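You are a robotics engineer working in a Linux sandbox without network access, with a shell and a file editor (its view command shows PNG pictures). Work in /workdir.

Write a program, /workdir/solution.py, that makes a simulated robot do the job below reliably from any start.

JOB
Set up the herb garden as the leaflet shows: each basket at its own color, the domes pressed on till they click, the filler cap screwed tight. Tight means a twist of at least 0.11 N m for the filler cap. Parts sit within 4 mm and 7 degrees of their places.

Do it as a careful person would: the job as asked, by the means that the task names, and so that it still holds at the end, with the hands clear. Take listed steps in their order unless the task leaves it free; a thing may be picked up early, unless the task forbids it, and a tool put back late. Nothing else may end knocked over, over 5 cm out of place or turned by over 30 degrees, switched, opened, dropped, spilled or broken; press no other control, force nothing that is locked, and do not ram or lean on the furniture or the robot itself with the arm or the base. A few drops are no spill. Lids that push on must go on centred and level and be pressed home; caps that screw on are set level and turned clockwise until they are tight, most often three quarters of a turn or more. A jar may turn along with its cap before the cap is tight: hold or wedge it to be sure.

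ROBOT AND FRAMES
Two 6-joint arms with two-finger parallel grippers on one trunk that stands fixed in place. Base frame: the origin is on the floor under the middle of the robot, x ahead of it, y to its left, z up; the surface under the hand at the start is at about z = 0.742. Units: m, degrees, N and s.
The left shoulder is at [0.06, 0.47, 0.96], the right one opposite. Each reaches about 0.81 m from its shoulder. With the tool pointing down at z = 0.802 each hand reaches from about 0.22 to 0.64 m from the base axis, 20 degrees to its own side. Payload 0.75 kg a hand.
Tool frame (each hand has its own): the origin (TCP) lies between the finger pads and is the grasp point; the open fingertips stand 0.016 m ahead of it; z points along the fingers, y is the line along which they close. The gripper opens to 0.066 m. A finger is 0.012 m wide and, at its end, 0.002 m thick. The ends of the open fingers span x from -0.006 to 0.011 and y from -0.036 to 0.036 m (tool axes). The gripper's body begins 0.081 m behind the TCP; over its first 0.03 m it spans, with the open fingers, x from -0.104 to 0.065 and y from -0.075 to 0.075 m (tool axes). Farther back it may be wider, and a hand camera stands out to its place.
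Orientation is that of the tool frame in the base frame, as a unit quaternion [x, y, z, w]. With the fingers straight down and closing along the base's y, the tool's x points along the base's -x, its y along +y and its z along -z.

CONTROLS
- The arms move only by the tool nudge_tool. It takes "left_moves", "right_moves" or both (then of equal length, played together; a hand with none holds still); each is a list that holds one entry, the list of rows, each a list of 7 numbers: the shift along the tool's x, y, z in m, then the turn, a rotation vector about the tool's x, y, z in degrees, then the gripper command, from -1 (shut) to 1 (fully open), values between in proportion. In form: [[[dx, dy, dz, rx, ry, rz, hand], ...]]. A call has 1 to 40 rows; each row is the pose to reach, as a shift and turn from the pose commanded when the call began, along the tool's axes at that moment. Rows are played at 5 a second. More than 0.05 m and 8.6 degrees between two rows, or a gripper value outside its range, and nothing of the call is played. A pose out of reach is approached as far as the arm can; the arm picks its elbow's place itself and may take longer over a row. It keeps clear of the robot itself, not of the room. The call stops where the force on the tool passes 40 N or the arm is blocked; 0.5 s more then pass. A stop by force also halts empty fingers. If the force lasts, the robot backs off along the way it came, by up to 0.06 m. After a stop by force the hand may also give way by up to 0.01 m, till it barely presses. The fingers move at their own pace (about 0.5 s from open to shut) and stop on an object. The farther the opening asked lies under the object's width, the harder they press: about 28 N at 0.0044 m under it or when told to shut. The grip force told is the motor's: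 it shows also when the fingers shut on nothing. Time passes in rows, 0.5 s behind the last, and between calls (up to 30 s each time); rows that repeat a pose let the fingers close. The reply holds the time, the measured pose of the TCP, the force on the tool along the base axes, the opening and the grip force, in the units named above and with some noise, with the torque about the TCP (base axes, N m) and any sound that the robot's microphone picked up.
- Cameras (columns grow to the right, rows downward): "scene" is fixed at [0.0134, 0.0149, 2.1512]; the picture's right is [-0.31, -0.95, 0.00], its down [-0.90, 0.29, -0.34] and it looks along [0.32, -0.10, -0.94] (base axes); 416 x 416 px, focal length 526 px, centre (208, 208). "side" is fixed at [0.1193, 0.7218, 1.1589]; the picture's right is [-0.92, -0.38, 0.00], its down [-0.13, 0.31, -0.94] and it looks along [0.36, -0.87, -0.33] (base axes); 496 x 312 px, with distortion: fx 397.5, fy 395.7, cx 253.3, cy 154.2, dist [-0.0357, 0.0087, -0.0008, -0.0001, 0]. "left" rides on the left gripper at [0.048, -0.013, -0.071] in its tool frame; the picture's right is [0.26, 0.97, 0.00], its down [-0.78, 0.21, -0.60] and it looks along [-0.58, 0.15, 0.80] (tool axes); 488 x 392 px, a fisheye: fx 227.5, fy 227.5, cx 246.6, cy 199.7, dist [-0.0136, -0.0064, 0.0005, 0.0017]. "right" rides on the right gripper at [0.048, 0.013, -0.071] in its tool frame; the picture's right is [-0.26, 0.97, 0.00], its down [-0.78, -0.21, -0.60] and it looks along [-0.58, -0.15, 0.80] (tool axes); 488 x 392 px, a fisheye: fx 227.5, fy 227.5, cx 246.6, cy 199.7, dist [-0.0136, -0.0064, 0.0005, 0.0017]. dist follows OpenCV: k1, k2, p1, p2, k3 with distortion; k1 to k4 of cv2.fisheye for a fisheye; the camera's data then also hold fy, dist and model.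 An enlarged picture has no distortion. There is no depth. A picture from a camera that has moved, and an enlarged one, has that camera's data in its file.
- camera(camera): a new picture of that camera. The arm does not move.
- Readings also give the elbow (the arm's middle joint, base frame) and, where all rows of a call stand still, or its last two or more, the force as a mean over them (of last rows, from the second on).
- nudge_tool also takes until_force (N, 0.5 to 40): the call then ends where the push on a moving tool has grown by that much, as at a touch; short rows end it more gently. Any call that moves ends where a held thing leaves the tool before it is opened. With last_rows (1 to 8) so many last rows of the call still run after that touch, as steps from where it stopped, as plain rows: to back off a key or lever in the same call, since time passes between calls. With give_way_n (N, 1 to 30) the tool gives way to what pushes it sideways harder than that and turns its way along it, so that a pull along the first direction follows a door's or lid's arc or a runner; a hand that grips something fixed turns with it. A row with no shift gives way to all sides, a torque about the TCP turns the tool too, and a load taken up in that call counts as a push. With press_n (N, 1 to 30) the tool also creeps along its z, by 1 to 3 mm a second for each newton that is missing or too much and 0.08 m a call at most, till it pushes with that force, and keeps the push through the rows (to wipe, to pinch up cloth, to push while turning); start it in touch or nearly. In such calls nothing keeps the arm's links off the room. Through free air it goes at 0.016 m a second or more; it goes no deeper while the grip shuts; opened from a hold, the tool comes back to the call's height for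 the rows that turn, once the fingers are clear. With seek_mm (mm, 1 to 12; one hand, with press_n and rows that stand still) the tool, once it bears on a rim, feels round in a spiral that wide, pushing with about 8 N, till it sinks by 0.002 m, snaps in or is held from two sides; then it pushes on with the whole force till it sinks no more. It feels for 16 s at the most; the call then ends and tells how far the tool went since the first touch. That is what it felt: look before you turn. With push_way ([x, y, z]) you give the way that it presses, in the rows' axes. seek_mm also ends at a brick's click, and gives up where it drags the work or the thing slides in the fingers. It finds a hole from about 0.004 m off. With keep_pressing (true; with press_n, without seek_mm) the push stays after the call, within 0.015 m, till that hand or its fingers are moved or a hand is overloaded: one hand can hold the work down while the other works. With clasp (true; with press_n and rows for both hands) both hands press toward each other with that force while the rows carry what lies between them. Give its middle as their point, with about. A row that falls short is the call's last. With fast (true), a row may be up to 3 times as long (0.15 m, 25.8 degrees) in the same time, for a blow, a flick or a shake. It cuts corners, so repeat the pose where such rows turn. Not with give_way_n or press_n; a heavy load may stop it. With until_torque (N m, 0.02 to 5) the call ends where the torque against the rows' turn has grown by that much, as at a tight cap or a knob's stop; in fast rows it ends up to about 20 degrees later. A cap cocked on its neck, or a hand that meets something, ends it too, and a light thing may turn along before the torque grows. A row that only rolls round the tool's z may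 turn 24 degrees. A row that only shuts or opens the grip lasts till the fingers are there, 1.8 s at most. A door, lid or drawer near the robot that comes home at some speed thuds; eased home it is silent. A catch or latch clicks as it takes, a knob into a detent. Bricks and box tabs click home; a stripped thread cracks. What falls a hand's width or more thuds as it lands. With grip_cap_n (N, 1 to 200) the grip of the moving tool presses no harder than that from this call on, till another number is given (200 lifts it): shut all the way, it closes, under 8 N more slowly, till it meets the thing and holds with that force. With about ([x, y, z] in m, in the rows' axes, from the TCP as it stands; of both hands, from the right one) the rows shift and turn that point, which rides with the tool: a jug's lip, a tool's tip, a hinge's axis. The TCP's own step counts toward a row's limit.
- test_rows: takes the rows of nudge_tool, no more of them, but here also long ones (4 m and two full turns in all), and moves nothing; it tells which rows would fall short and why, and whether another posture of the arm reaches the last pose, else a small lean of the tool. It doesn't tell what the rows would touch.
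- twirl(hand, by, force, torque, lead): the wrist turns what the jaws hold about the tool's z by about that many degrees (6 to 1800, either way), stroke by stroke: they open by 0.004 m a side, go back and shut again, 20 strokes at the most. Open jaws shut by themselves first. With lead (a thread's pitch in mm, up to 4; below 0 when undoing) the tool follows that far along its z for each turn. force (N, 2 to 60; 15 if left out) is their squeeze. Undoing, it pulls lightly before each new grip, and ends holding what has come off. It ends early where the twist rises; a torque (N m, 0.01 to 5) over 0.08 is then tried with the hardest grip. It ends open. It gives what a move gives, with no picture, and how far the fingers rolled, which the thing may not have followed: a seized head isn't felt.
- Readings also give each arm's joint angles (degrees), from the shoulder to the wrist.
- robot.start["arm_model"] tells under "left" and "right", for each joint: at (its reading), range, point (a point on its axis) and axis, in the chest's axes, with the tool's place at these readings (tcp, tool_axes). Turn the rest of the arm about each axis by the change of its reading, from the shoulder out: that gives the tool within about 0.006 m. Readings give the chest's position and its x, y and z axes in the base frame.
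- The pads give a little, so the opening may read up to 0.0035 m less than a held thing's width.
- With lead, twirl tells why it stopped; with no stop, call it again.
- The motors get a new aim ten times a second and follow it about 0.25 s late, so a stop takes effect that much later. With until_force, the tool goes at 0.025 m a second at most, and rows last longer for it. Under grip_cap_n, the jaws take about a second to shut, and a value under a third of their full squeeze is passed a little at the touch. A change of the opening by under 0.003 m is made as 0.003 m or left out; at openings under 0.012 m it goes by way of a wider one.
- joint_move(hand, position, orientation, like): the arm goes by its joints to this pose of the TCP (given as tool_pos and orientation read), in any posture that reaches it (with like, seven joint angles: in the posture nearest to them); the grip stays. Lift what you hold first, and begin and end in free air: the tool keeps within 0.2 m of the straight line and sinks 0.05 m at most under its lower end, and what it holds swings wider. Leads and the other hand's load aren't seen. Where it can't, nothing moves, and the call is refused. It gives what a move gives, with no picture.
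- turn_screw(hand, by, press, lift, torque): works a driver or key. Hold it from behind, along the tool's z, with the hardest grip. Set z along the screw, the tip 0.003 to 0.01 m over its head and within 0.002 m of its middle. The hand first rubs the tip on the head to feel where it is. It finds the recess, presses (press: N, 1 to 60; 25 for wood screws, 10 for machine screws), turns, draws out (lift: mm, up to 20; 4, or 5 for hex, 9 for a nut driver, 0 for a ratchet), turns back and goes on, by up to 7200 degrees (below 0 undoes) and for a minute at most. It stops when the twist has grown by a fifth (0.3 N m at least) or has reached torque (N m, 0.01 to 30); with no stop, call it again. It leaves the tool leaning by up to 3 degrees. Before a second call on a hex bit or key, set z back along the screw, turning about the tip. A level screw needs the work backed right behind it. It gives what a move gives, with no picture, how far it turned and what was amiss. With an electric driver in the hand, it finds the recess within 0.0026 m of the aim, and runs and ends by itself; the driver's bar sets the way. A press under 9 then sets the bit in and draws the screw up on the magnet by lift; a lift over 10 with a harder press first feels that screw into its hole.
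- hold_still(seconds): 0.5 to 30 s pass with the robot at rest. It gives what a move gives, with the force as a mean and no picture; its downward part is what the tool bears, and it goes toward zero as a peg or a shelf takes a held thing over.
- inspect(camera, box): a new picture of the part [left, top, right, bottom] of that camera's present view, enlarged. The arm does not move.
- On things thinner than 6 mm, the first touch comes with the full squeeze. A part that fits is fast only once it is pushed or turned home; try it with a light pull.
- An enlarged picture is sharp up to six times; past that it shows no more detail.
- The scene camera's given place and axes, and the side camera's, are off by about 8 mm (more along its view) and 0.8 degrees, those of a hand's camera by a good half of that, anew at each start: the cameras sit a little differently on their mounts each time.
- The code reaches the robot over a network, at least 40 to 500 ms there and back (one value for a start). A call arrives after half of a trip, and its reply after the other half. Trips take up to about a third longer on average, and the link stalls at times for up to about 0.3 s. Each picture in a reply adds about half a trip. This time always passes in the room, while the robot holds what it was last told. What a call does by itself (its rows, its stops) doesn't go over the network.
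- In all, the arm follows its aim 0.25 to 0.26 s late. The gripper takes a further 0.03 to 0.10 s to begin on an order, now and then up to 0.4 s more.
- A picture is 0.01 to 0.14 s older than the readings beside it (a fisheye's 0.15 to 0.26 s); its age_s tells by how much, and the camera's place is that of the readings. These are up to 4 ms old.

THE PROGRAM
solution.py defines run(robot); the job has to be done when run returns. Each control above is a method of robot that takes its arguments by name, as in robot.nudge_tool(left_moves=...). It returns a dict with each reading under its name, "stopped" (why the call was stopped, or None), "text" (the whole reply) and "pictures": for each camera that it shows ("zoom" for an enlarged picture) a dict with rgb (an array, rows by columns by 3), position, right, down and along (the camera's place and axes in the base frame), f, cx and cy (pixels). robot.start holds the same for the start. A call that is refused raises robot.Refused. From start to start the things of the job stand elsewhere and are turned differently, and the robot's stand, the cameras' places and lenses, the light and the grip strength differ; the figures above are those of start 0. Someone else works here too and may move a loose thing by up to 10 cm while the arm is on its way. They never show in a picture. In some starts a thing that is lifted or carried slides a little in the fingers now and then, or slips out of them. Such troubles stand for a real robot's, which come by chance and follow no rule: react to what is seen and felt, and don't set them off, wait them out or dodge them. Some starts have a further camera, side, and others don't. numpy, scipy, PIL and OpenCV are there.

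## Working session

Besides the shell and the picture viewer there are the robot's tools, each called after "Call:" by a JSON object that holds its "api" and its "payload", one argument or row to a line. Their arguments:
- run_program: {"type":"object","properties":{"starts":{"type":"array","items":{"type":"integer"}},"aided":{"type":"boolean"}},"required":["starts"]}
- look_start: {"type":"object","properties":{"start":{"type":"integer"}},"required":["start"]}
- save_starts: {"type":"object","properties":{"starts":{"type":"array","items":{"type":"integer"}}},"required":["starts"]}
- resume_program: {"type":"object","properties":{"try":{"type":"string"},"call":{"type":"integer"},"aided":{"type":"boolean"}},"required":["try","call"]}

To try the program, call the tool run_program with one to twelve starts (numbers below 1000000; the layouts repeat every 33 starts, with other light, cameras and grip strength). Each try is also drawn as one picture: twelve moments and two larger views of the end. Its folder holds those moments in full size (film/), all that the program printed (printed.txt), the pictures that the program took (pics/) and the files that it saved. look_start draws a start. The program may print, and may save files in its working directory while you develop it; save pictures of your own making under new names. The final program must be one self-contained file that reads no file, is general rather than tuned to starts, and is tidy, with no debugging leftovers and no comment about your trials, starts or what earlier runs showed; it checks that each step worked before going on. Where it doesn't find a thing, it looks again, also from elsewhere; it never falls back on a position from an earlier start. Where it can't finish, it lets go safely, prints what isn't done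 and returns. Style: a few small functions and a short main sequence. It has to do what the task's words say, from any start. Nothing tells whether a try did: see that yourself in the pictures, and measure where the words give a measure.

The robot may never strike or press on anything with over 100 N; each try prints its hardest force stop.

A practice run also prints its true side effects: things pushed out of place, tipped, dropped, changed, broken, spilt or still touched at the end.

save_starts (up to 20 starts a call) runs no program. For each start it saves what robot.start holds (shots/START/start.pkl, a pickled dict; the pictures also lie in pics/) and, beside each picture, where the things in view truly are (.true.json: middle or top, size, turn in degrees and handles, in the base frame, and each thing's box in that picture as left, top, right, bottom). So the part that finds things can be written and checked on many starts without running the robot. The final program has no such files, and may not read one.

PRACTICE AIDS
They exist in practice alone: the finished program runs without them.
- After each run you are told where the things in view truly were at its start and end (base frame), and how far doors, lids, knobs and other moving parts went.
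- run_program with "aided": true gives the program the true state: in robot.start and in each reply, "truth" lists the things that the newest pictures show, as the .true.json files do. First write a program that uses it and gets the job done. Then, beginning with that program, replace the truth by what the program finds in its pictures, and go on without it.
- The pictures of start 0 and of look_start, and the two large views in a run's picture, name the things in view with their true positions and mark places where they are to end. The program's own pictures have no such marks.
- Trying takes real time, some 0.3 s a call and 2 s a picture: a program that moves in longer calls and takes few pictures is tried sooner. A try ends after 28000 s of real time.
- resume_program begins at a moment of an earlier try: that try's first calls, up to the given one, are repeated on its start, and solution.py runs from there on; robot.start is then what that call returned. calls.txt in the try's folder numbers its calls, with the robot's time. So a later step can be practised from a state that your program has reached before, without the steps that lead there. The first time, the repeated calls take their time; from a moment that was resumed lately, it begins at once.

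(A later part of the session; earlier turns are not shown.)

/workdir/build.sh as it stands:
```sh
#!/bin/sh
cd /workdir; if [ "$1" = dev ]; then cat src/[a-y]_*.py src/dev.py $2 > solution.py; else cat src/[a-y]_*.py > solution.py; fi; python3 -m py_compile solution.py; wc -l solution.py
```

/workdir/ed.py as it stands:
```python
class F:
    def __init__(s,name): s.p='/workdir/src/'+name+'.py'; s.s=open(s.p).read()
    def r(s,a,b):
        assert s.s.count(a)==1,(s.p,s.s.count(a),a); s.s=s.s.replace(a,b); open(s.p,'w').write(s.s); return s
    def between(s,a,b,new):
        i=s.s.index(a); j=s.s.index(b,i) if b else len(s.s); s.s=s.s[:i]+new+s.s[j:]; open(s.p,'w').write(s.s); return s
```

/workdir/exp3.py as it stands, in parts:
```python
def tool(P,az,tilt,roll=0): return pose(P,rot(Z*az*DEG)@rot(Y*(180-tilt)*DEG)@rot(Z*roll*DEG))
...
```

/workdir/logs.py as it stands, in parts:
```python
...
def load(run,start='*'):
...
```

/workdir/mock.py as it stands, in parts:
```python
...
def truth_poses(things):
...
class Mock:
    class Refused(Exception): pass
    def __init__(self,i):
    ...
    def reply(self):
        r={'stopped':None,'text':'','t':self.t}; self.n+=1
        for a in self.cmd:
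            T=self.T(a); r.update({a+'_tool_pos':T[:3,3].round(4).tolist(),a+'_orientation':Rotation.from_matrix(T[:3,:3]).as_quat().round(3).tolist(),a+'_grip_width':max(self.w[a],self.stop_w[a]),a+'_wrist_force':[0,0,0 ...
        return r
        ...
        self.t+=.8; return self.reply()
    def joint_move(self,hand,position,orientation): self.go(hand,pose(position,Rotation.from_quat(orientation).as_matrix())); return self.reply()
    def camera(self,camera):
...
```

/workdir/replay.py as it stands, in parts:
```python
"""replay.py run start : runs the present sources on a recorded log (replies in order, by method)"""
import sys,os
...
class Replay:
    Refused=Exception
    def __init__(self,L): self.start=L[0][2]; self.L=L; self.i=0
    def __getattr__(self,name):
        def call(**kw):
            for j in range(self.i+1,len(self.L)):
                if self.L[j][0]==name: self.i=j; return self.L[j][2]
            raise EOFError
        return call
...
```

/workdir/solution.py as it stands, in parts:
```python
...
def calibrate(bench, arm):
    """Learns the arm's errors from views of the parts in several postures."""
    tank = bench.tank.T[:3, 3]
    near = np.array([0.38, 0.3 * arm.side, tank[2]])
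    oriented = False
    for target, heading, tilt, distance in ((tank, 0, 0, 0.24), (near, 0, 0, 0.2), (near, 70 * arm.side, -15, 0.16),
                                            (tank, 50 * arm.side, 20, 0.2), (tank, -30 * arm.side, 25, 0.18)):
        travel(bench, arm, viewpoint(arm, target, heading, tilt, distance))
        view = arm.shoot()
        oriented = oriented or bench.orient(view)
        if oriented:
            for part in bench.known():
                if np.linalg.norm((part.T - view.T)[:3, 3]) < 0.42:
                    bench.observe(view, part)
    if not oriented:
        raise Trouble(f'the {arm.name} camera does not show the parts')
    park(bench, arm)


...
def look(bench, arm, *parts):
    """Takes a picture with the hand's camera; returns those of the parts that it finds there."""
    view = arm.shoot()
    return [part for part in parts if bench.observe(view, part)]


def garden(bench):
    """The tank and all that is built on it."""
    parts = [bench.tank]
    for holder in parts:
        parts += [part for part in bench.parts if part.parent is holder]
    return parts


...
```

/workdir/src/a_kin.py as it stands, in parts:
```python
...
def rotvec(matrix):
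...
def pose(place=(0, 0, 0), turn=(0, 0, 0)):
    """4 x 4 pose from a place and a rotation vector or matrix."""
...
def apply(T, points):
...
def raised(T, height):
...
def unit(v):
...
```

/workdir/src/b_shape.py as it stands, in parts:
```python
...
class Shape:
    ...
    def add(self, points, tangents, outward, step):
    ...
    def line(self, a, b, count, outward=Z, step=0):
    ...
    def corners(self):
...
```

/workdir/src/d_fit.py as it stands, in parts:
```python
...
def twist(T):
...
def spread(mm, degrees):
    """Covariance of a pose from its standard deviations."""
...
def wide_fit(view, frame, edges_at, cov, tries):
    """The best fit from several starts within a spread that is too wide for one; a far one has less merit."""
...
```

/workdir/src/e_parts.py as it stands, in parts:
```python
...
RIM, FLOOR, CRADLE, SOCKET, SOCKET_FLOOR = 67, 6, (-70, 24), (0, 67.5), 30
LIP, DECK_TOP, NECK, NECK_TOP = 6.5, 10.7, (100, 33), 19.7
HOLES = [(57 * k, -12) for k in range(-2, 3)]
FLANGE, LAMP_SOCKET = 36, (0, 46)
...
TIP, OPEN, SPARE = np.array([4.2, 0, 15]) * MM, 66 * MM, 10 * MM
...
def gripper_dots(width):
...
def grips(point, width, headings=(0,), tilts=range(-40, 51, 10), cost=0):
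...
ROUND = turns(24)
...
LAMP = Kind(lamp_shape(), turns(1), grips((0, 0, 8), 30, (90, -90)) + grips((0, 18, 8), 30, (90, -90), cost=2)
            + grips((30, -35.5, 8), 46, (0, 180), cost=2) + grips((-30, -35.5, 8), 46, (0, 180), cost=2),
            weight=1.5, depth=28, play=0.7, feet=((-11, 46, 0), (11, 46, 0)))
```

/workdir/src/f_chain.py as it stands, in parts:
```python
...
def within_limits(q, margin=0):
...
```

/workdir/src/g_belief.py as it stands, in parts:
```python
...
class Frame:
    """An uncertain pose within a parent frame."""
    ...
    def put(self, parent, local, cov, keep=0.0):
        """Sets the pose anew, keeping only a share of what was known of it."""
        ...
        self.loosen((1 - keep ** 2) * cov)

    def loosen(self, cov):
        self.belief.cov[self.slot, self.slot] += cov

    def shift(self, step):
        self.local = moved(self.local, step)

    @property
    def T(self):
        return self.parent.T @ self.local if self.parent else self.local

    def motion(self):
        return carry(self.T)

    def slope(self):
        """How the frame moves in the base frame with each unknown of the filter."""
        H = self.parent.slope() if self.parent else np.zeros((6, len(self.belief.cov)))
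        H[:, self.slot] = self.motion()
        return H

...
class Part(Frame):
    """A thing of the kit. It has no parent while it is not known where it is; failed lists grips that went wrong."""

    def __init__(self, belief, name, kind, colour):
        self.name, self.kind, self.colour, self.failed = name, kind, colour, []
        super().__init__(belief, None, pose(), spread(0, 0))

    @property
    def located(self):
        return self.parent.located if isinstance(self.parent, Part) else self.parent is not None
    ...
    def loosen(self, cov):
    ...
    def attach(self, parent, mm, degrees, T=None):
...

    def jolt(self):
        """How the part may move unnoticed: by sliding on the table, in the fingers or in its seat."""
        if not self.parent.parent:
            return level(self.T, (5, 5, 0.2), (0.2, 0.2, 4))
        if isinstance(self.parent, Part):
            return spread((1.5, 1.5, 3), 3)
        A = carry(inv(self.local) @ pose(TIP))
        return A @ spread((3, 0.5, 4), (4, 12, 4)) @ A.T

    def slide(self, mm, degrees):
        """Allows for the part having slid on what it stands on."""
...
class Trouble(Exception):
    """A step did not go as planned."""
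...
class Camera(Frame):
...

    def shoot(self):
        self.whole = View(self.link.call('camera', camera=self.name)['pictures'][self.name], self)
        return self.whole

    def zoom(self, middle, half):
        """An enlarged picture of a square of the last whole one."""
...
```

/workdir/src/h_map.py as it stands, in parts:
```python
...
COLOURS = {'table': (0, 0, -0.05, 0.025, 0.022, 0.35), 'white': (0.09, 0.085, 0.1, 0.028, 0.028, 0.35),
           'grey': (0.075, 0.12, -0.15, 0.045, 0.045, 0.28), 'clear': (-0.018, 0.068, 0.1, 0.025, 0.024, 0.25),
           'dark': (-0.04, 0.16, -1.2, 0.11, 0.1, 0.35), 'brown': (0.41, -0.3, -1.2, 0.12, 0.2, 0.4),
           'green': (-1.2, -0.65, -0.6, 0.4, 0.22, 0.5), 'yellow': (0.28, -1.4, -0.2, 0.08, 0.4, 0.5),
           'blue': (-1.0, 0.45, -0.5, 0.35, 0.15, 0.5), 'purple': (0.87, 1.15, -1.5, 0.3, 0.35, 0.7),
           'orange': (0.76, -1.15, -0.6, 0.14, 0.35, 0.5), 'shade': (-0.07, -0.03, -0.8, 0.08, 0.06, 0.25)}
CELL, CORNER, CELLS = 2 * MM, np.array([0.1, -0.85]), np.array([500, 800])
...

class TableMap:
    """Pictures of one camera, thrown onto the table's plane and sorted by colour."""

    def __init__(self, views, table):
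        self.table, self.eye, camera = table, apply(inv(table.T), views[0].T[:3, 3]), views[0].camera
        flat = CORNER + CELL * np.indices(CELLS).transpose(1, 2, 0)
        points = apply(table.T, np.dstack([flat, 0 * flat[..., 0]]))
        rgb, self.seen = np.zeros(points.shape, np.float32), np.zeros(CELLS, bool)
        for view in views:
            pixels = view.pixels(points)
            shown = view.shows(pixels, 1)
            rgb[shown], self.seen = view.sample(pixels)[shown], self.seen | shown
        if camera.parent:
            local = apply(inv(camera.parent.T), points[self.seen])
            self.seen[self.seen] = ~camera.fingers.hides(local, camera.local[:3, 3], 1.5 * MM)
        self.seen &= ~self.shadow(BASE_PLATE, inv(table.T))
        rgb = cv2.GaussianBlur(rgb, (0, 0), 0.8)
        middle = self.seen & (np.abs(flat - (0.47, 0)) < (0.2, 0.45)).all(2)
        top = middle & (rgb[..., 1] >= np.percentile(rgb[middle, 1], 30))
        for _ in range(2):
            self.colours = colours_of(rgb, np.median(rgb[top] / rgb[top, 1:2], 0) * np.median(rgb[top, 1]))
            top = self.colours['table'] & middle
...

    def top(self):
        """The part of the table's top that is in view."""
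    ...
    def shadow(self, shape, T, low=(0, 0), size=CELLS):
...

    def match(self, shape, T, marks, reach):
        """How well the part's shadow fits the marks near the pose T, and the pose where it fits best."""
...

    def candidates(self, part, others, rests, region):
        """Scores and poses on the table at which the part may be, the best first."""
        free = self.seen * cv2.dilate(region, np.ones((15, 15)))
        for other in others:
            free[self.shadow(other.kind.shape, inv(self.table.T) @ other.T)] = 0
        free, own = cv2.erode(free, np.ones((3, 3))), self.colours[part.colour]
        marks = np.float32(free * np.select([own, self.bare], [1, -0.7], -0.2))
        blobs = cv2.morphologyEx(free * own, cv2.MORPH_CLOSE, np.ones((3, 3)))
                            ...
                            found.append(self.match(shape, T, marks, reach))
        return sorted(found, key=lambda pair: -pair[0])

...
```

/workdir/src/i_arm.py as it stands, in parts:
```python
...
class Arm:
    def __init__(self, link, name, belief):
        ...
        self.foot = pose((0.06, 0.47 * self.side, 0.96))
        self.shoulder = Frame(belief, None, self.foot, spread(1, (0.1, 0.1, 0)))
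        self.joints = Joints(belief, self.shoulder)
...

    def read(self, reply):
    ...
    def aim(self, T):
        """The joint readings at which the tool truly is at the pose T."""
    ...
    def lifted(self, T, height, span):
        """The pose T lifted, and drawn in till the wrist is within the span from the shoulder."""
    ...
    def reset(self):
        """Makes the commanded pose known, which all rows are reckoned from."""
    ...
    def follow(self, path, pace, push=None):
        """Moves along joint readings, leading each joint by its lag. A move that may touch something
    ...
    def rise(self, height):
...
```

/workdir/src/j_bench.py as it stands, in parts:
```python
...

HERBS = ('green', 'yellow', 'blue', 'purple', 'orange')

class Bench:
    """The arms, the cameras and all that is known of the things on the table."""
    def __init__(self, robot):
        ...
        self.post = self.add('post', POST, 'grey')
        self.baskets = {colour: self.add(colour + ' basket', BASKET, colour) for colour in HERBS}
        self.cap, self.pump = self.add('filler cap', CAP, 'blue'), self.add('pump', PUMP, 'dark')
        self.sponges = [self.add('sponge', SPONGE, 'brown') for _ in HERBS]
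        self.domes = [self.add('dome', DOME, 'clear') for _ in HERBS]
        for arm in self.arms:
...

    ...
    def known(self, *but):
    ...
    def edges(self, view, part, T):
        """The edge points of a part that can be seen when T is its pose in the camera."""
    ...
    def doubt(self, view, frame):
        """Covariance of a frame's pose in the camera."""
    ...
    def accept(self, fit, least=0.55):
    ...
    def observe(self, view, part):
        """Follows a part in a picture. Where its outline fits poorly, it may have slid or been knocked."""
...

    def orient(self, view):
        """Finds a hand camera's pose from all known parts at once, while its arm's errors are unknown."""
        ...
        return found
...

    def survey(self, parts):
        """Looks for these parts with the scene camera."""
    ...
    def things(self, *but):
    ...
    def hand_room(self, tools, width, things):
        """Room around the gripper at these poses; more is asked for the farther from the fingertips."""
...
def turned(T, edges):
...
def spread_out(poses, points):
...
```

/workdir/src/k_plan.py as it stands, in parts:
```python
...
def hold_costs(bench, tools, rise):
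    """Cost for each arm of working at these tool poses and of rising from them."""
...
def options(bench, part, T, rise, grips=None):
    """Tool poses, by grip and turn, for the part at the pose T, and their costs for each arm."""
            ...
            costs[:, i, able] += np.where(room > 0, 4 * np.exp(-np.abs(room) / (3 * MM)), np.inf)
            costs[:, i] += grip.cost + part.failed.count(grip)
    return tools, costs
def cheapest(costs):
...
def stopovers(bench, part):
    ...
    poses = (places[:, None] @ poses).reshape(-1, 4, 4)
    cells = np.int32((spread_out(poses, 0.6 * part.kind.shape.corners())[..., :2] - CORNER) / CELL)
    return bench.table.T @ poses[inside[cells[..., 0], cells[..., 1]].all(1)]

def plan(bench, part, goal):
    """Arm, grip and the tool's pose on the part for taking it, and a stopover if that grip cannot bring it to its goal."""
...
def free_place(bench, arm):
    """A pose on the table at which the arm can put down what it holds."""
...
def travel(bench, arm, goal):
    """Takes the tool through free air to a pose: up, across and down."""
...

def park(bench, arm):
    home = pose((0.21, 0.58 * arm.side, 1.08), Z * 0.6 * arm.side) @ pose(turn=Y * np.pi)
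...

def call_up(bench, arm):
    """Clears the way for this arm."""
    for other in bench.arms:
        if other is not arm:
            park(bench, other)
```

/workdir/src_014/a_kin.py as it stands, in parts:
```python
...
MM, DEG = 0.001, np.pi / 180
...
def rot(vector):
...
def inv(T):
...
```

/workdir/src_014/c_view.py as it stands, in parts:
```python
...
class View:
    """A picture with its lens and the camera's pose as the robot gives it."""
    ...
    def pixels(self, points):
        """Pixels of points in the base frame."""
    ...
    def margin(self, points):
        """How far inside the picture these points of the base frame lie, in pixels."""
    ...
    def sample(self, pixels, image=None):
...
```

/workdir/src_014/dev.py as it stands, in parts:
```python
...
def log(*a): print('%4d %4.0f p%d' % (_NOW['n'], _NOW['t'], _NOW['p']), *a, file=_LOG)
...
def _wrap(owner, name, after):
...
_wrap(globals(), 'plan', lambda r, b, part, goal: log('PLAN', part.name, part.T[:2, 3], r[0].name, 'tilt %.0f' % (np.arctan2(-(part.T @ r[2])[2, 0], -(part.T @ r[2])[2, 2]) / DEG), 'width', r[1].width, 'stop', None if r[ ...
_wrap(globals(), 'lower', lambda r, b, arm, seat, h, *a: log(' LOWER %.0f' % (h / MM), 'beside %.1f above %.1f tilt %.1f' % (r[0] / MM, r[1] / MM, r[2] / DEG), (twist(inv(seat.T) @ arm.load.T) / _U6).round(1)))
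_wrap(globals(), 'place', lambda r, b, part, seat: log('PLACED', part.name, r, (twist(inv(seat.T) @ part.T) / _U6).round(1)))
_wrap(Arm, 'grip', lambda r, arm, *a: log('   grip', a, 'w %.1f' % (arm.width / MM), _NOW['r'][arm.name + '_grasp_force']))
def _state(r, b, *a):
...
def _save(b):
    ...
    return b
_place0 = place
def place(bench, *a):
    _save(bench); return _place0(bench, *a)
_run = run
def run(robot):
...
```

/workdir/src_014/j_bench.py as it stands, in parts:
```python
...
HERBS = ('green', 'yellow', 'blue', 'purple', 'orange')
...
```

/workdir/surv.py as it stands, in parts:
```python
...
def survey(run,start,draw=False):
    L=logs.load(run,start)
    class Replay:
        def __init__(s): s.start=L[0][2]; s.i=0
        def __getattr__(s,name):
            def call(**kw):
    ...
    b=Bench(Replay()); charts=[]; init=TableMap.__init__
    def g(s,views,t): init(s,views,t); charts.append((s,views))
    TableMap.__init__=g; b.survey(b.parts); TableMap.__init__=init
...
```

```bash
cd /workdir && cat > src/l_look.py <<'E'


# ---------------------------------------------------------------- looking around

def views(bench, arm, spots):
    """Pictures with a target before the fingers, from those spots that the arm can get to. A spot is the target,
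    the heading from the way out from the shoulder, the tool's tilt and its distance."""
    call_up(bench, arm)
    for target, heading, tilt, distance in spots:
        out = target - arm.foot[:3, 3]
        T = pose(target, Z * (np.arctan2(out[1], out[0]) + arm.side * heading * DEG)) @ pose(turn=Y * (180 - tilt) * DEG)
        T = arm.lifted(T @ pose(distance * np.array([0.2, 0, -1])), 0, 0.56)
        if within_limits(arm.aim(T), 3 * DEG) and bench.hand_room(T, OPEN, bench.things()) > 0.02:
            arm.opening = OPEN
            travel(bench, arm, T)
            yield arm.shoot()


def calibrate(bench, arm):
    """Learns the arm's errors from views of the parts in several postures."""
    parts, oriented = bench.known(bench.leaflet), False
    if not parts:
        raise Trouble('the scene camera does not show the parts')
    far = parts[0].T[:3, 3]
    near = np.array([0.38, 0.3 * arm.side, far[2]])
    for view in views(bench, arm, ((far, 0, 0, 0.24), (near, 0, 0, 0.2), (near, 70, -15, 0.16), (far, 50, 20, 0.2),
                                   (far, -30, 25, 0.18))):
        oriented = oriented or bench.orient(view, parts)
        for part in bench.known():
            if oriented and np.linalg.norm((part.T - view.T)[:3, 3]) < 0.42:
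                bench.observe(view, part)
    if not oriented:
        raise Trouble(f'the {arm.name} camera does not show the parts')


def sweep(bench, parts):
    """Looks over the table with the hands' cameras till all of these parts are found."""
    places = ((0.3, 0.58), (0.55, 0.55), (0.6, 0.25), (0.45, 0.05), (0.24, 0.15), (0.26, 0.35))
    pictures = (view for arm in bench.arms[::-1] for view in views(
        bench, arm, [(np.array([x, y * arm.side, bench.table.T[2, 3]]), 0, -10, 0.24) for x, y in places]))
    while (missing := [part for part in parts if not part.located]) and (view := next(pictures, None)):
        bench.find([view], missing)
    if missing:
        raise Trouble('no camera shows the ' + ' or the '.join(part.name for part in missing))


def look_around(bench):
    for arm in bench.arms:
        arm.reset()
        arm.rise(max(1.03 - arm.tool.T[2, 3], 0.01))
    call_up(bench, None)
    bench.survey(bench.parts)
    for arm in bench.arms:
        calibrate(bench, arm)
    sweep(bench, [part for part in bench.parts if part is not bench.leaflet])


def look(bench, arm, *parts):
    """Takes a picture with the hand's camera; returns those of the parts that it finds there."""
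    view = arm.shoot()
    return [part for part in dict.fromkeys(parts) if bench.observe(view, part)]


def garden(bench):
    """The tank and all that is built on it."""
    parts = [bench.tank]
    for holder in parts:
        parts += [part for part in bench.parts if part.parent is holder]
    return parts


def from_above(bench, part, radius):
    """An enlarged picture of what lies around the part, with both arms out of the way."""
    call_up(bench, None)
    middle, edge = bench.scene.shoot().pixels([part.middle, part.middle + radius * Y])
    return bench.scene.zoom(middle, np.linalg.norm(edge - middle))


def find_garden(bench):
    """Makes sure of where the garden stands; it may have been pushed."""
    view, parts = from_above(bench, bench.tank, 0.3), garden(bench)
    if not any([bench.observe(view, part) for part in parts[:3] if part in (bench.tank, bench.deck)]):
        bench.tank.slide(50, 15)
        if not bench.orient(view, parts):
            raise Trouble('the tank does not show')


def shows(bench, part):
    """Looks at a part of the garden from several sides and tells whether it is there."""
    arm = min(bench.arms, key=lambda arm: np.linalg.norm(part.middle - arm.foot[:3, 3]))
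    seen = [part in [other for other in garden(bench) if bench.observe(view, other)]
            for view in views(bench, arm, [(part.middle, heading, 35, 0.09) for heading in (-35, 0, 35)])]
    return 2 * sum(seen) > len(seen)


def label_colours(bench):
    """The colours of the deck's labels, hole by hole."""
    def hue(logs):
        return unit(logs - logs.mean(-1, keepdims=True))
    view = from_above(bench, bench.deck, 0.2)
    bench.observe(view, bench.deck)
    spots = np.array([[(x + u, v, DECK_TOP) for u in range(-18, 19, 2) for v in range(-49, -39)] for x, _ in HOLES])
    labels = hue(np.log(view.sample(view.pixels(apply(bench.deck.T, spots * MM))).mean(1) + 8))
    baskets = hue(np.array([(COLOURS[name][0], 0, COLOURS[name][1]) for name in bench.baskets]))
    return [list(bench.baskets)[k] for k in linear_sum_assignment(labels @ baskets.T, maximize=True)[1]]
E
cat > src/m_handle.py <<'E'


# ---------------------------------------------------------------- taking and placing

class Seat:
    """Where a part belongs: a place on a holder. The part is let go so far above it, in mm."""

    def __init__(self, holder, place, above=0):
        self.holder, self.local, self.above = holder, pose(np.array(place) * MM), above * MM

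    @property
    def T(self):
        return self.holder.T @ self.local

    def holds(self, part):
        T = max(inv(self.T) @ part.T @ part.kind.alike, key=np.trace)
        gap = apply(T, part.kind.middle) - part.kind.middle
        angle = np.linalg.norm(rotvec(T)[:2 if part.kind.round else 3])
        return (part.parent is self.holder and np.hypot(*gap[:2]) < 3.5 * MM and angle < 6 * DEG
                and gap[2] < 2.5 * MM + min(self.above, 2 * MM))


def misfit(part, T):
    """How far the part's feet are beside and above their places at the pose T."""
    gaps = apply(inv(T) @ part.T, part.kind.feet) - part.kind.feet
    return np.hypot(*gaps.T[:2]).max(), gaps[:, 2].max()


def reach_for(bench, arm, part, hold, width):
    """Brings the open fingers to both sides of a part."""
    def miss():
        return np.abs(apply(inv(arm.tool.T) @ part.T @ hold, TIP) - TIP).max()
    call_up(bench, arm)
    arm.opening = min(width + 3 * SPARE, OPEN)
    travel(bench, arm, arm.above(part.T @ hold, 0.05))
    if not look(bench, arm, part):
        raise Trouble('it is not where it was')
    arm.opening = min(width + SPARE, OPEN)
    arm.line(raised(part.T @ hold, 0.025))
    for allowed in (1.8, 1.8, 2.5, 3.5):
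        arm.line(part.T @ hold, push=0)
        if not look(bench, arm, part) or miss() > 8 * MM:
            break
        if miss() < allowed * MM:
            return
    raise Trouble('it is not between the fingers')


def take(bench, arm, part, grip, hold):
    part.slide(1.5, 1)
    part.tried.append(grip)
    reach_for(bench, arm, part, hold, grip.width)
    arm.grip(0, part.kind.squeeze)
    if abs(arm.width - grip.width) > 7 * MM:
        raise Trouble('the fingers did not close on it')
    arm.load, arm.hold = part, grip
    part.attach(arm.tool, 1.5, 3)
    arm.rise(0.04)
    watch(bench, arm)


def watch(bench, arm):
    """Looks at the garden and at the part in the hand, which may have slid; returns what is seen."""
    if not arm.holding:
        raise Trouble('it slipped out of the hand')
    arm.load.loosen(arm.load.jolt() / 50)
    bench.tank.slide(0.3, 0.1)
    return look(bench, arm, arm.load, *garden(bench))


def lower(bench, arm, T, height, push=None):
    arm.line(raised(T, height) @ inv(arm.load.local), push)
    watch(bench, arm)
    return misfit(arm.load, T)


def bring(bench, arm, seat):
    """Carries the part over its seat, turned the way that suits the arm best; where it hides the garden,
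    the hand looks from beside the seat."""
    part = arm.load
    costs = options(bench, part, seat.T, part.kind.depth + 0.01, [arm.hold])[1][bench.arms.index(arm), 0]
    nominal = inv(part.kind.alike[costs.argmin()] @ arm.hold.T)
    part.attach(arm.tool, 1, 1.5, arm.tool.T @ max(part.local @ part.kind.alike, key=lambda T: (T * nominal).sum()))
    for aside in (0, -0.07, 0.1):
        travel(bench, arm, arm.above(seat.T @ pose(aside * Y) @ inv(part.local), part.kind.depth + 0.025))
        seen = watch(bench, arm)
        if part in seen and len(seen) > 1:
            return
    raise Trouble('its place does not show' if part in seen else 'it does not show in the hand')


def enter(bench, arm, seat):
    """Lines the part up just over its seat and tries whether it goes in, in the end also round about."""
    depth, play = arm.load.kind.depth, arm.load.kind.play
    for k in range(12):
        T = seat.T @ pose(0.25 * play * max(k - 2, 0) * rot(2.4 * k * Z) @ X)
        for _ in range(3):
            if lower(bench, arm, T, depth + 4 * MM)[0] < play:
                break
        if lower(bench, arm, T, max(depth - 6 * MM, -MM), 0)[1] < max(depth - 3 * MM, 1.5 * MM):
            return
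    raise Trouble('it does not go in')


def sink(bench, arm, seat):
    """Lowers the part home, pushing harder where it sticks."""
    above = misfit(arm.load, seat.T)[1]
    for push in (0, 1, 2, 3, 5, 8, 12, None):
        if above < seat.above + 2 * MM:
            return
        if push is None:
            raise Trouble('it does not go down')
        above = lower(bench, arm, seat.T, max(above - 25 * arm.load.kind.play, seat.above), push)[1]


def release(bench, arm, holder, fall=0):
    """Lets go, draws the hand back and tells whether the part is seen where it was put."""
    part, arm.load = arm.load, None
    part.attach(holder, (1.5, 1.5, 3), 3, raised(part.T, -fall))
    arm.grip(arm.width + SPARE)
    arm.rise(0.04)
    return part in look(bench, arm, *garden(bench), part)


def set_down(bench, arm, T):
    """Puts the held part on the table at the pose T."""
    part = arm.load
    costs = hold_costs(bench, T @ part.kind.alike @ inv(part.local), 0.03)[bench.arms.index(arm)]
    costs += 20 * (bench.hand_room(T @ part.kind.alike @ inv(part.local), arm.width + SPARE, bench.things(part)) < 0)
    T = T @ part.kind.alike[costs.argmin()]
    travel(bench, arm, arm.above(T @ inv(part.local), 0.025))
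    watch(bench, arm)
    arm.line(raised(T, -MM) @ inv(part.local), push=0)
    release(bench, arm, bench.table)


def move(bench, part, seat):
    """Brings a part to its seat, or first to another place on the table where one grip will not do."""
    arm, grip, hold, stopover = plan(bench, part, seat.T)
    take(bench, arm, part, grip, hold)
    if stopover is not None:
        return set_down(bench, arm, stopover)
    bring(bench, arm, seat)
    enter(bench, arm, seat)
    sink(bench, arm, seat)
    if not (release(bench, arm, seat.holder, seat.above) and seat.holds(part)):
        raise Trouble('it does not show in its place')


def free_hands(bench):
    """Puts down what the hands still hold and lifts them clear."""
    for arm in bench.arms:
        if arm.load and not arm.holding:
            arm.load.lose()
            arm.load = None
        if not arm.load and arm.opening == 0:
            arm.grip(arm.width + SPARE)
        if not parked(arm):
            arm.rise(0.03 + (arm.load.kind.depth if arm.load else 0))
            arm.reset()
        if arm.load:
            set_down(bench, arm, free_place(bench, arm))


def find_again(bench, part, seat):
    """Looks for a part in its seat and on the table."""
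    if part.parent is seat.holder and shows(bench, part):
        return
    part.lose()
    find_garden(bench)
    bench.survey([part])
    if not part.located:
        part.attach(seat.holder, (1.5, 1.5, 3), 3, seat.T)
        if not shows(bench, part):
            part.lose()
            sweep(bench, [part])
E
cat > src/n_finish.py <<'E'


# ---------------------------------------------------------------- screwing and pressing

PITCH, TIGHT, JOINT_DRAG = 3 * MM, 0.11, 0.075
PRODS = grips((0, 0, 33), 0, tilts=range(-30, 51, 10))


def best_stroke(bench, cap):
    """The arm and the holds on the cap, in clockwise order, of the longest easy stroke."""
    tools, costs = options(bench, cap, cap.T, 0.02)
    best = (0, None, None)
    for a, g, first in np.ndindex(costs.shape):
        order = (first - np.arange(15)) % len(ROUND)
        smooth = np.abs(np.diff(bench.arms[a].aim(tools[g, order]), axis=0)).max(1) < 35 * DEG
        count = np.cumprod((costs[a, g, order] < costs.min() + 5) & np.r_[True, smooth]).sum()
        count -= 1 - count % 2
        if count > 1:
            merit = (count - 1) / (3 + costs[a, g, order[:count]].mean())
            best = max(best, (merit, bench.arms[a], inv(cap.T) @ tools[g, order[:count]]), key=lambda entry: entry[0])
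    if not best[0]:
        raise Trouble('no arm can turn it')
    return best[1:]


def stroke(arm, cap, holds, squeeze):
    """Grips the cap, turns it piece by piece while bearing down, and goes back with open fingers. The stroke ends
    where two pieces running meet the twist of a tight cap; returns for each piece whether it did."""
    arm.grip(0, squeeze)
    firm = []
    for k in range(2, len(holds), 2):
        arm.follow(arm.aim(raised(cap.T @ holds[k - 1:k + 1], -k * PITCH / len(ROUND))), 0.7, push=4)
        firm.append(arm.torque > JOINT_DRAG - TIGHT * arm.tool.T[2, 2])
        if sum(firm[-2:]) == 2:
            break
    arm.grip(arm.width + 2 * SPARE)
    arm.follow(arm.aim(cap.T @ holds[k::-1]), 1, push=0)
    return firm


def screw(bench, cap, seat):
    """Turns the cap, stroke by stroke, till it is down on the deck and withstands the twist."""
    arm, holds = best_stroke(bench, cap)
    reach_for(bench, arm, cap, holds[0], cap.kind.grips[0].width)
    firm = []
    while len(firm) < 2 * len(ROUND):
        firm += stroke(arm, cap, holds, cap.kind.squeeze if len(firm) < 1.2 * len(ROUND) else 28)
        bench.tank.slide(1.5, 0.7)
        cap.loosen(spread((0.3, 0.3, 1), 0.5))
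        if cap not in look(bench, arm, *garden(bench)) or not seat.holds(cap):
            raise Trouble('it does not show on the neck')
        if sum(firm[-2:]) == 2 and cap.local[2, 3] < (DECK_TOP + 2) * MM:
            return arm.rise(0.04)
        arm.line(cap.T @ holds[0], push=0)
    raise Trouble('it does not get tight')


def press(bench, dome, seat):
    """Presses on the dome's top with the shut fingers, harder and harder till it clicks."""
    if bench.link.clicks:
        return
    tools, costs = options(bench, dome, seat.T, 0.02, PRODS)
    a, g, k = cheapest(costs)
    arm, hold = bench.arms[a], inv(dome.T) @ tools[g, k]
    tips = apply(hold, gripper_dots(0))
    hold[:3, 3] += 32 * MM * Z - tips[tips[:, 2] < tips[:, 2].min() + 0.5 * MM].mean(0)
    dome.tried.append(PRODS[g])
    call_up(bench, arm)
    travel(bench, arm, arm.above(dome.T @ hold, 0.02))
    if dome not in look(bench, arm, *garden(bench)):
        raise Trouble('it does not show on the basket')
    arm.opening, push = 3 * MM, 6
    arm.line(raised(dome.T @ hold, 5 * MM))
    arm.line(dome.T @ hold, 3)
    arm.line(pose((seat.T - dome.T)[:3, 3]) @ dome.T @ hold, push)
    while not bench.link.clicks and arm.push < 31 and push < 50:
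        push += min(9, 34 - arm.push)
        arm.line(arm.tool.T, push)
    arm.rise(0.02)
    arm.opening = OPEN
    arm.rise(0.02)
    dome.loosen(spread((0.5, 0.5, 2), 2))
    look(bench, arm, *garden(bench))
    if not bench.link.clicks:
        raise Trouble('it did not click')
E
cat > src/y_main.py <<'E'


# ---------------------------------------------------------------- the job

def left_to_right(parts):
    return sorted(parts, key=lambda part: -part.T[1, 3])


def steps(bench):
    """Each part with its seat and the way that it is fastened, in the leaflet's order."""
    yield bench.pump, Seat(bench.tank, (*CRADLE, FLOOR)), None
    on_tank = bench.deck, Seat(bench.tank, (0, 0, RIM - LIP)), None
    yield on_tank
    yield bench.cap, Seat(bench.deck, (*NECK, NECK_TOP - 3)), screw
    yield on_tank  # the screwing may have shifted it
    for colour, hole in zip(label_colours(bench), HOLES):
        yield bench.baskets[colour], Seat(bench.deck, (*hole, DECK_TOP - FLANGE)), None
    baskets = left_to_right(bench.baskets.values())
    for sponge, basket in zip(left_to_right(bench.sponges), baskets):
        yield sponge, Seat(basket, (0, 0, 3), above=5), None
    for dome, basket in zip(left_to_right(bench.domes), baskets):
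        yield dome, Seat(basket, (0, 0, 39), above=2), press
    yield bench.post, Seat(bench.tank, (*SOCKET, SOCKET_FLOOR + 80)), None
    yield bench.lamp, Seat(bench.post, (0, -LAMP_SOCKET[1], 80 - LAMP.depth / MM)), None


def install(bench, part, seat, fasten):
    """Does one step. After a trouble it frees the hands, finds the part again and tries anew."""
    bench.link.clicks, troubled = 0, False
    for _ in range(9):
        try:
            if troubled:
                free_hands(bench)
                find_again(bench, part, seat)
                troubled = False
            if not seat.holds(part):
                move(bench, part, seat)
            if seat.holds(part):
                return fasten and fasten(bench, part, seat)
        except Trouble as trouble:
            print(f'{part.name}: {trouble}')
            troubled = True
    raise Trouble(f'the {part.name} could not be fitted')


def withdraw(bench):
    for _ in range(3):
        try:
            free_hands(bench)
            return call_up(bench, None)
        except Trouble as trouble:
            print(f'withdrawing: {trouble}')


def run(robot):
    bench = Bench(robot)
    done = {bench.leaflet, bench.tank}
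    try:
        look_around(bench)
        for part, seat, fasten in steps(bench):
            done.discard(part)
            install(bench, part, seat, fasten)
            done.add(part)
    except Trouble as trouble:
        print(f'Stopped, as {trouble}. Not done:', ', '.join(part.name for part in bench.parts if part not in done))
    withdraw(bench)
E
python3 - <<'E'
from ed import F
F('g_belief').r("failed lists grips that went wrong","tried lists the grips used on it").r("self.colour, self.failed = name, kind, colour, []","self.colour, self.tried, self.lost_at = name, kind, colour, [], None").r('''    def jolt(self):''','''    def lose(self):
        self.lost_at = self.middle if self.located else self.lost_at
        self.put(None, pose(), spread(0, 0))

    def jolt(self):''')
F('k_plan').r("part.failed.count","part.tried.count").between("def park(","def call_up",'''def parked(arm):
    return np.linalg.norm((arm.tool.T - arm.home)[:3, 3]) < 0.03


''').r('''        if other is not arm:
            park(bench, other)''','''        if other is not arm and not parked(other):
            travel(bench, other, other.home)''')
F('i_arm').r('''        self.shoulder = Frame(''','''        self.home = pose((0.21, 0.58 * self.side, 1.08), Z * 0.6 * self.side) @ pose(turn=Y * np.pi)
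        self.shoulder = Frame(''').r('''    def shoot(self):''','''    @property
    def holding(self):
        return self.load is not None and self.width > 6 * MM

    def shoot(self):''')
F('h_map').r("[1, -0.7], -0.2))","[1, -0.2 if part.colour == 'clear' else -0.7], -0.2))")
F('j_bench').r("HERBS = ('green', 'yellow', 'blue', 'purple', 'orange')","BASKETS = ('blue', 'green', 'orange', 'purple', 'yellow')").r("for colour in HERBS}","for colour in BASKETS}").r("'brown') for _ in HERBS","'brown') for _ in HOLES").r("'clear') for _ in HERBS","'clear') for _ in HOLES").between("    def orient(","    def survey(",'''    def orient(self, view, parts):
        """Finds a group of parts all at once, where the group's pose in the camera is far from sure."""
        def edges_at(T):
            return np.vstack([turned(U, self.edges(view, part, T @ U)) for part, U in layout])
        layout, cov = [(part, inv(parts[0].T) @ part.T) for part in parts], self.belief.cov.copy()
        found = self.accept(wide_fit(view, parts[0], edges_at, self.doubt(view, parts[0]), 50), 0.6)
        self.belief.cov += 0.03 * (cov - self.belief.cov)
        return found

    def find(self, views, parts):
        """Looks for these parts all over the table, as far as the pictures of one camera show it. A part that
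        was lost may have toppled, and is likelier near where it was."""
        chart = TableMap(views, self.table)
        self.top |= chart.top()
        fits = []
        for part in parts:
            lost, best, least = part.lost_at is not None, None, 0.9
            for score, T in chart.candidates(part, self.known(part), part.kind.rests[:None if lost else 1], self.top)[:6]:
                part.attach(self.table, (4, 4, 0.1), (0.1, 0.1, 5), self.table.T @ T)
                fit = self.fit(max(views, key=lambda view: view.margin(apply(part.T, part.kind.shape.corners()))), part)
                worth = score + fit.share - (min(0.1 + np.linalg.norm(part.middle - part.lost_at), 0.4) if lost else 0)
                if fit.share > 0.5 and worth > least:
                    best, least = (T, fit), worth
            part.put(None, pose(), spread(0, 0))
            if best:
                part.attach(self.table, (100, 100, 0.1), (0.1, 0.1, 20), self.table.T @ best[0])
                fits.append(best[1])
        for fit in fits:
            self.accept(fit, 0)

''')
F('h_map').r('''        return sorted(found, key=lambda pair: -pair[0])''','''        return sorted((pair for pair in found if covers(region, apply(pair[1], part.kind.middle))), key=lambda pair: -pair[0])''').r('''class TableMap:''','''def covers(region, points):
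    cells = np.clip(np.int32((points[..., :2] - CORNER) / CELL), 0, CELLS - 1)
    return region[cells[..., 0], cells[..., 1]] > 0


class TableMap:''')
F('k_plan').r('''    cells = np.int32((spread_out(poses, 0.6 * part.kind.shape.corners())[..., :2] - CORNER) / CELL)
    return bench.table.T @ poses[inside[cells[..., 0], cells[..., 1]].all(1)]''','''    return bench.table.T @ poses[covers(inside, spread_out(poses, 0.6 * part.kind.shape.corners())).all(1)]''')
E
./build.sh; grep -n "HERBS\|park(" src/*.py
```

```text
1780 solution.py
```

```bash
cd /workdir && python3 - <<'E'
from ed import F
F('h_map').r("def __init__(self, views, table):","def __init__(self, views, table, parts):").r('''(0.2, 0.45)).all(2)
''','''(0.2, 0.45)).all(2) & ~self.shadows(parts)
''').r('''        free = self.seen * cv2.dilate(region, np.ones((15, 15)))
        for other in others:
            free[self.shadow(other.kind.shape, inv(self.table.T) @ other.T)] = 0
''','''        free = (self.seen & ~self.shadows(others)) * cv2.dilate(region, np.ones((15, 15)))
''').r('''    def match(''','''    def shadows(self, parts):
        return np.any([self.shadow(part.kind.shape, inv(self.table.T) @ part.T) for part in parts], 0)

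    def match(''')
F('j_bench').r("TableMap(views, self.table)","TableMap(views, self.table, self.known())")
F('dev').between("_wrap(globals(), 'lower'","_wrap(Arm, 'grip'",'''_wrap(globals(), 'lower', lambda r, b, arm, T, h, *a: log(' LOWER %.0f' % (h / MM), 'beside %.1f above %.1f' % (r[0] / MM, r[1] / MM), (twist(inv(T) @ arm.load.T) / _U6).round(1), a))
_wrap(globals(), 'install', lambda r, b, part, seat, f: log('PLACED', part.name, (twist(inv(seat.T) @ part.T) / _U6).round(1)))
_wrap(Trouble, '__init__', lambda r, t, *a: log('TROUBLE', *a))
_wrap(Arm, 'follow', lambda r, arm, *a, **k: k.get('push') == 4 and log('   twist %.2f F' % arm.torque, _NOW['r'][arm.name + '_wrist_force'], 'z %.1f w %.1f' % (arm.tool.T[2, 3] / MM, arm.width / MM)))
_wrap(globals(), 'stroke', lambda r, arm, cap, *a: log(' STROKE', np.int32(r), (twist(cap.local) / _U6).round(1)))
_wrap(globals(), 'label_colours', lambda r, b: log('LABELS', r))
_wrap(globals(), 'find_again', lambda r, b, part, seat: log('FOUND', part.name, getattr(part.parent, 'name', 'table'), part.middle, part.T[2, :3]))
''').between("_place0 = place","_run = run",'''_install0 = install
def install(bench, *a):
    _save(bench); log('STEP', a[0].name); return _install0(bench, *a)
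''')
s=open('surv.py').read().replace("def g(s,views,t): init(s,views,t)","def g(s,views,*t): init(s,views,*t)").replace("    class Replay:\n","    class Replay:\n        class Refused(Exception): pass\n"); open('surv.py','w').write(s)
s=open('replay.py').read().replace("Refused=Exception","class Refused(Exception): pass"); open('replay.py','w').write(s)
s=open('mock.py').read().replace("a+'_torque':[0,0,0]})","a+'_torque':[0,0,0],a+'_joint angles':[0]*7})").replace("def joint_move(self,hand,position,orientation):","def joint_move(self,hand,position,orientation,like):"); open('mock.py','w').write(s)
E
cat > t.py <<'E'
from chk import *
out={}
for i in range(33):
    R=Mock(i); b=Bench(R); v=View(R.start['pictures']['scene'],b.scene)
    try: b.find([v],b.parts)
    except Exception as e: print(i,e); continue
    TR=truth_poses(lay.things(i)); d=[]
    for p in b.known():
        if p.name in TR: d.append(min(((U-p.T)[:3,3] for U in TR[p.name]),key=np.linalg.norm))
    d=np.median(d,0); S=pose(d)
    out[i]=dict(leaflet=[S@b.leaflet.T] if b.leaflet.located else [],dome=[S@p.T for p in b.domes if p.located],top=np.packbits(b.top))
    print(i,[(T[:2,3],round(rotvec(T)[2]/DEG)) for T in out[i]['leaflet']],len(out[i]['dome']),(TR['tank'][0][:2,3],round(rotvec(TR['tank'][0])[2]/DEG)),sum(map(len,TR.values())))
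pickle.dump(out,open('extra.pkl','wb'))
E
python3 t.py | sed 's/array//g'
```

```text
0 [(([ 0.67, -0.11]), -90)] 4 (([ 0.49, -0.16]), -95) 16
1 [(([ 0.66, -0.01]), -94)] 5 (([0.45, 0.01]), -90) 16
2 [(([0.65, 0.06]), -79)] 3 (([ 0.45, -0.04]), -81) 16
3 [(([0.65, 0.01]), -81)] 5 (([ 0.49, -0.03]), 94) 16
4 [(([ 0.73, -0.1 ]), -93)] 5 (([ 0.5 , -0.12]), -95) 16
5 [(([0.66, 0.02]), -100)] 5 (([ 0.47, -0.02]), -92) 16
6 [(([ 0.67, -0.08]), -94)] 5 (([ 0.42, -0.13]), -94) 16
7 [(([ 0.67, -0.01]), -92)] 4 (([ 0.43, -0.02]), -93) 16
8 [(([ 0.69, -0.14]), -94)] 5 (([0.56, 0.01]), 76) 16
9 [(([ 0.71, -0.26]), -95)] 4 (([ 0.48, -0.24]), -100) 16
10 [(([ 0.62, -0.11]), -103)] 4 (([ 0.4 , -0.15]), -102) 16
11 [(([0.7 , 0.11]), -84)] 5 (([0.54, 0.12]), -79) 16
12 [(([ 0.65, -0.24]), -94)] 5 (([ 0.43, -0.13]), -94) 16
13 [(([ 0.63, -0.14]), -99)] 5 (([ 0.46, -0.15]), -98) 16
14 [(([ 0.62, -0.12]), -90)] 4 (([ 0.46, -0.13]), 78) 16
15 [(([0.68, 0.09]), -84)] 5 (([0.48, 0.07]), -77) 16
16 [(([ 0.73, -0.14]), -91)] 5 (([ 0.5 , -0.18]), -92) 16
17 [(([ 0.68, -0.07]), -101)] 5 (([ 0.46, -0.1 ]), -95) 16
18 [(([ 0.75, -0.15]), -91)] 5 (([ 0.54, -0.16]), -87) 16
19 [(([ 0.64, -0.13]), -89)] 5 (([ 0.46, -0.13]), -83) 16
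20 [(([0.61, 0.15]), -92)] 5 (([0.45, 0.03]), -82) 16
21 [(([ 0.7 , -0.05]), -89)] 5 (([ 0.52, -0.06]), -89) 16
22 [(([ 0.64, -0.04]), -88)] 5 (([ 0.45, -0.06]), -84) 16
23 [(([ 0.66, -0.03]), -83)] 5 (([ 0.43, -0.08]), -82) 16
24 [(([ 0.64, -0.11]), -91)] 4 (([ 0.44, -0.11]), -91) 16
25 [(([ 0.66, -0.1 ]), -92)] 3 (([ 0.48, -0.02]), -111) 16
26 [(([ 0.64, -0.05]), -86)] 5 (([ 0.44, -0.07]), -80) 16
27 [(([0.66, 0.02]), -83)] 5 (([ 0.46, -0.08]), -79) 16
28 [(([0.64, 0.08]), -78)] 1 (([ 0.52, -0.06]), 115) 16
29 [] 5 (([0.46, 0.03]), -90) 16
30 [(([0.62, 0.02]), -85)] 2 (([ 0.48, -0.04]), -71) 16
31 [(([ 0.64, -0.23]), -94)] 3 (([ 0.43, -0.14]), -93) 16
32 [(([0.73, 0.12]), -76)] 4 (([0.51, 0.02]), -81) 16
```

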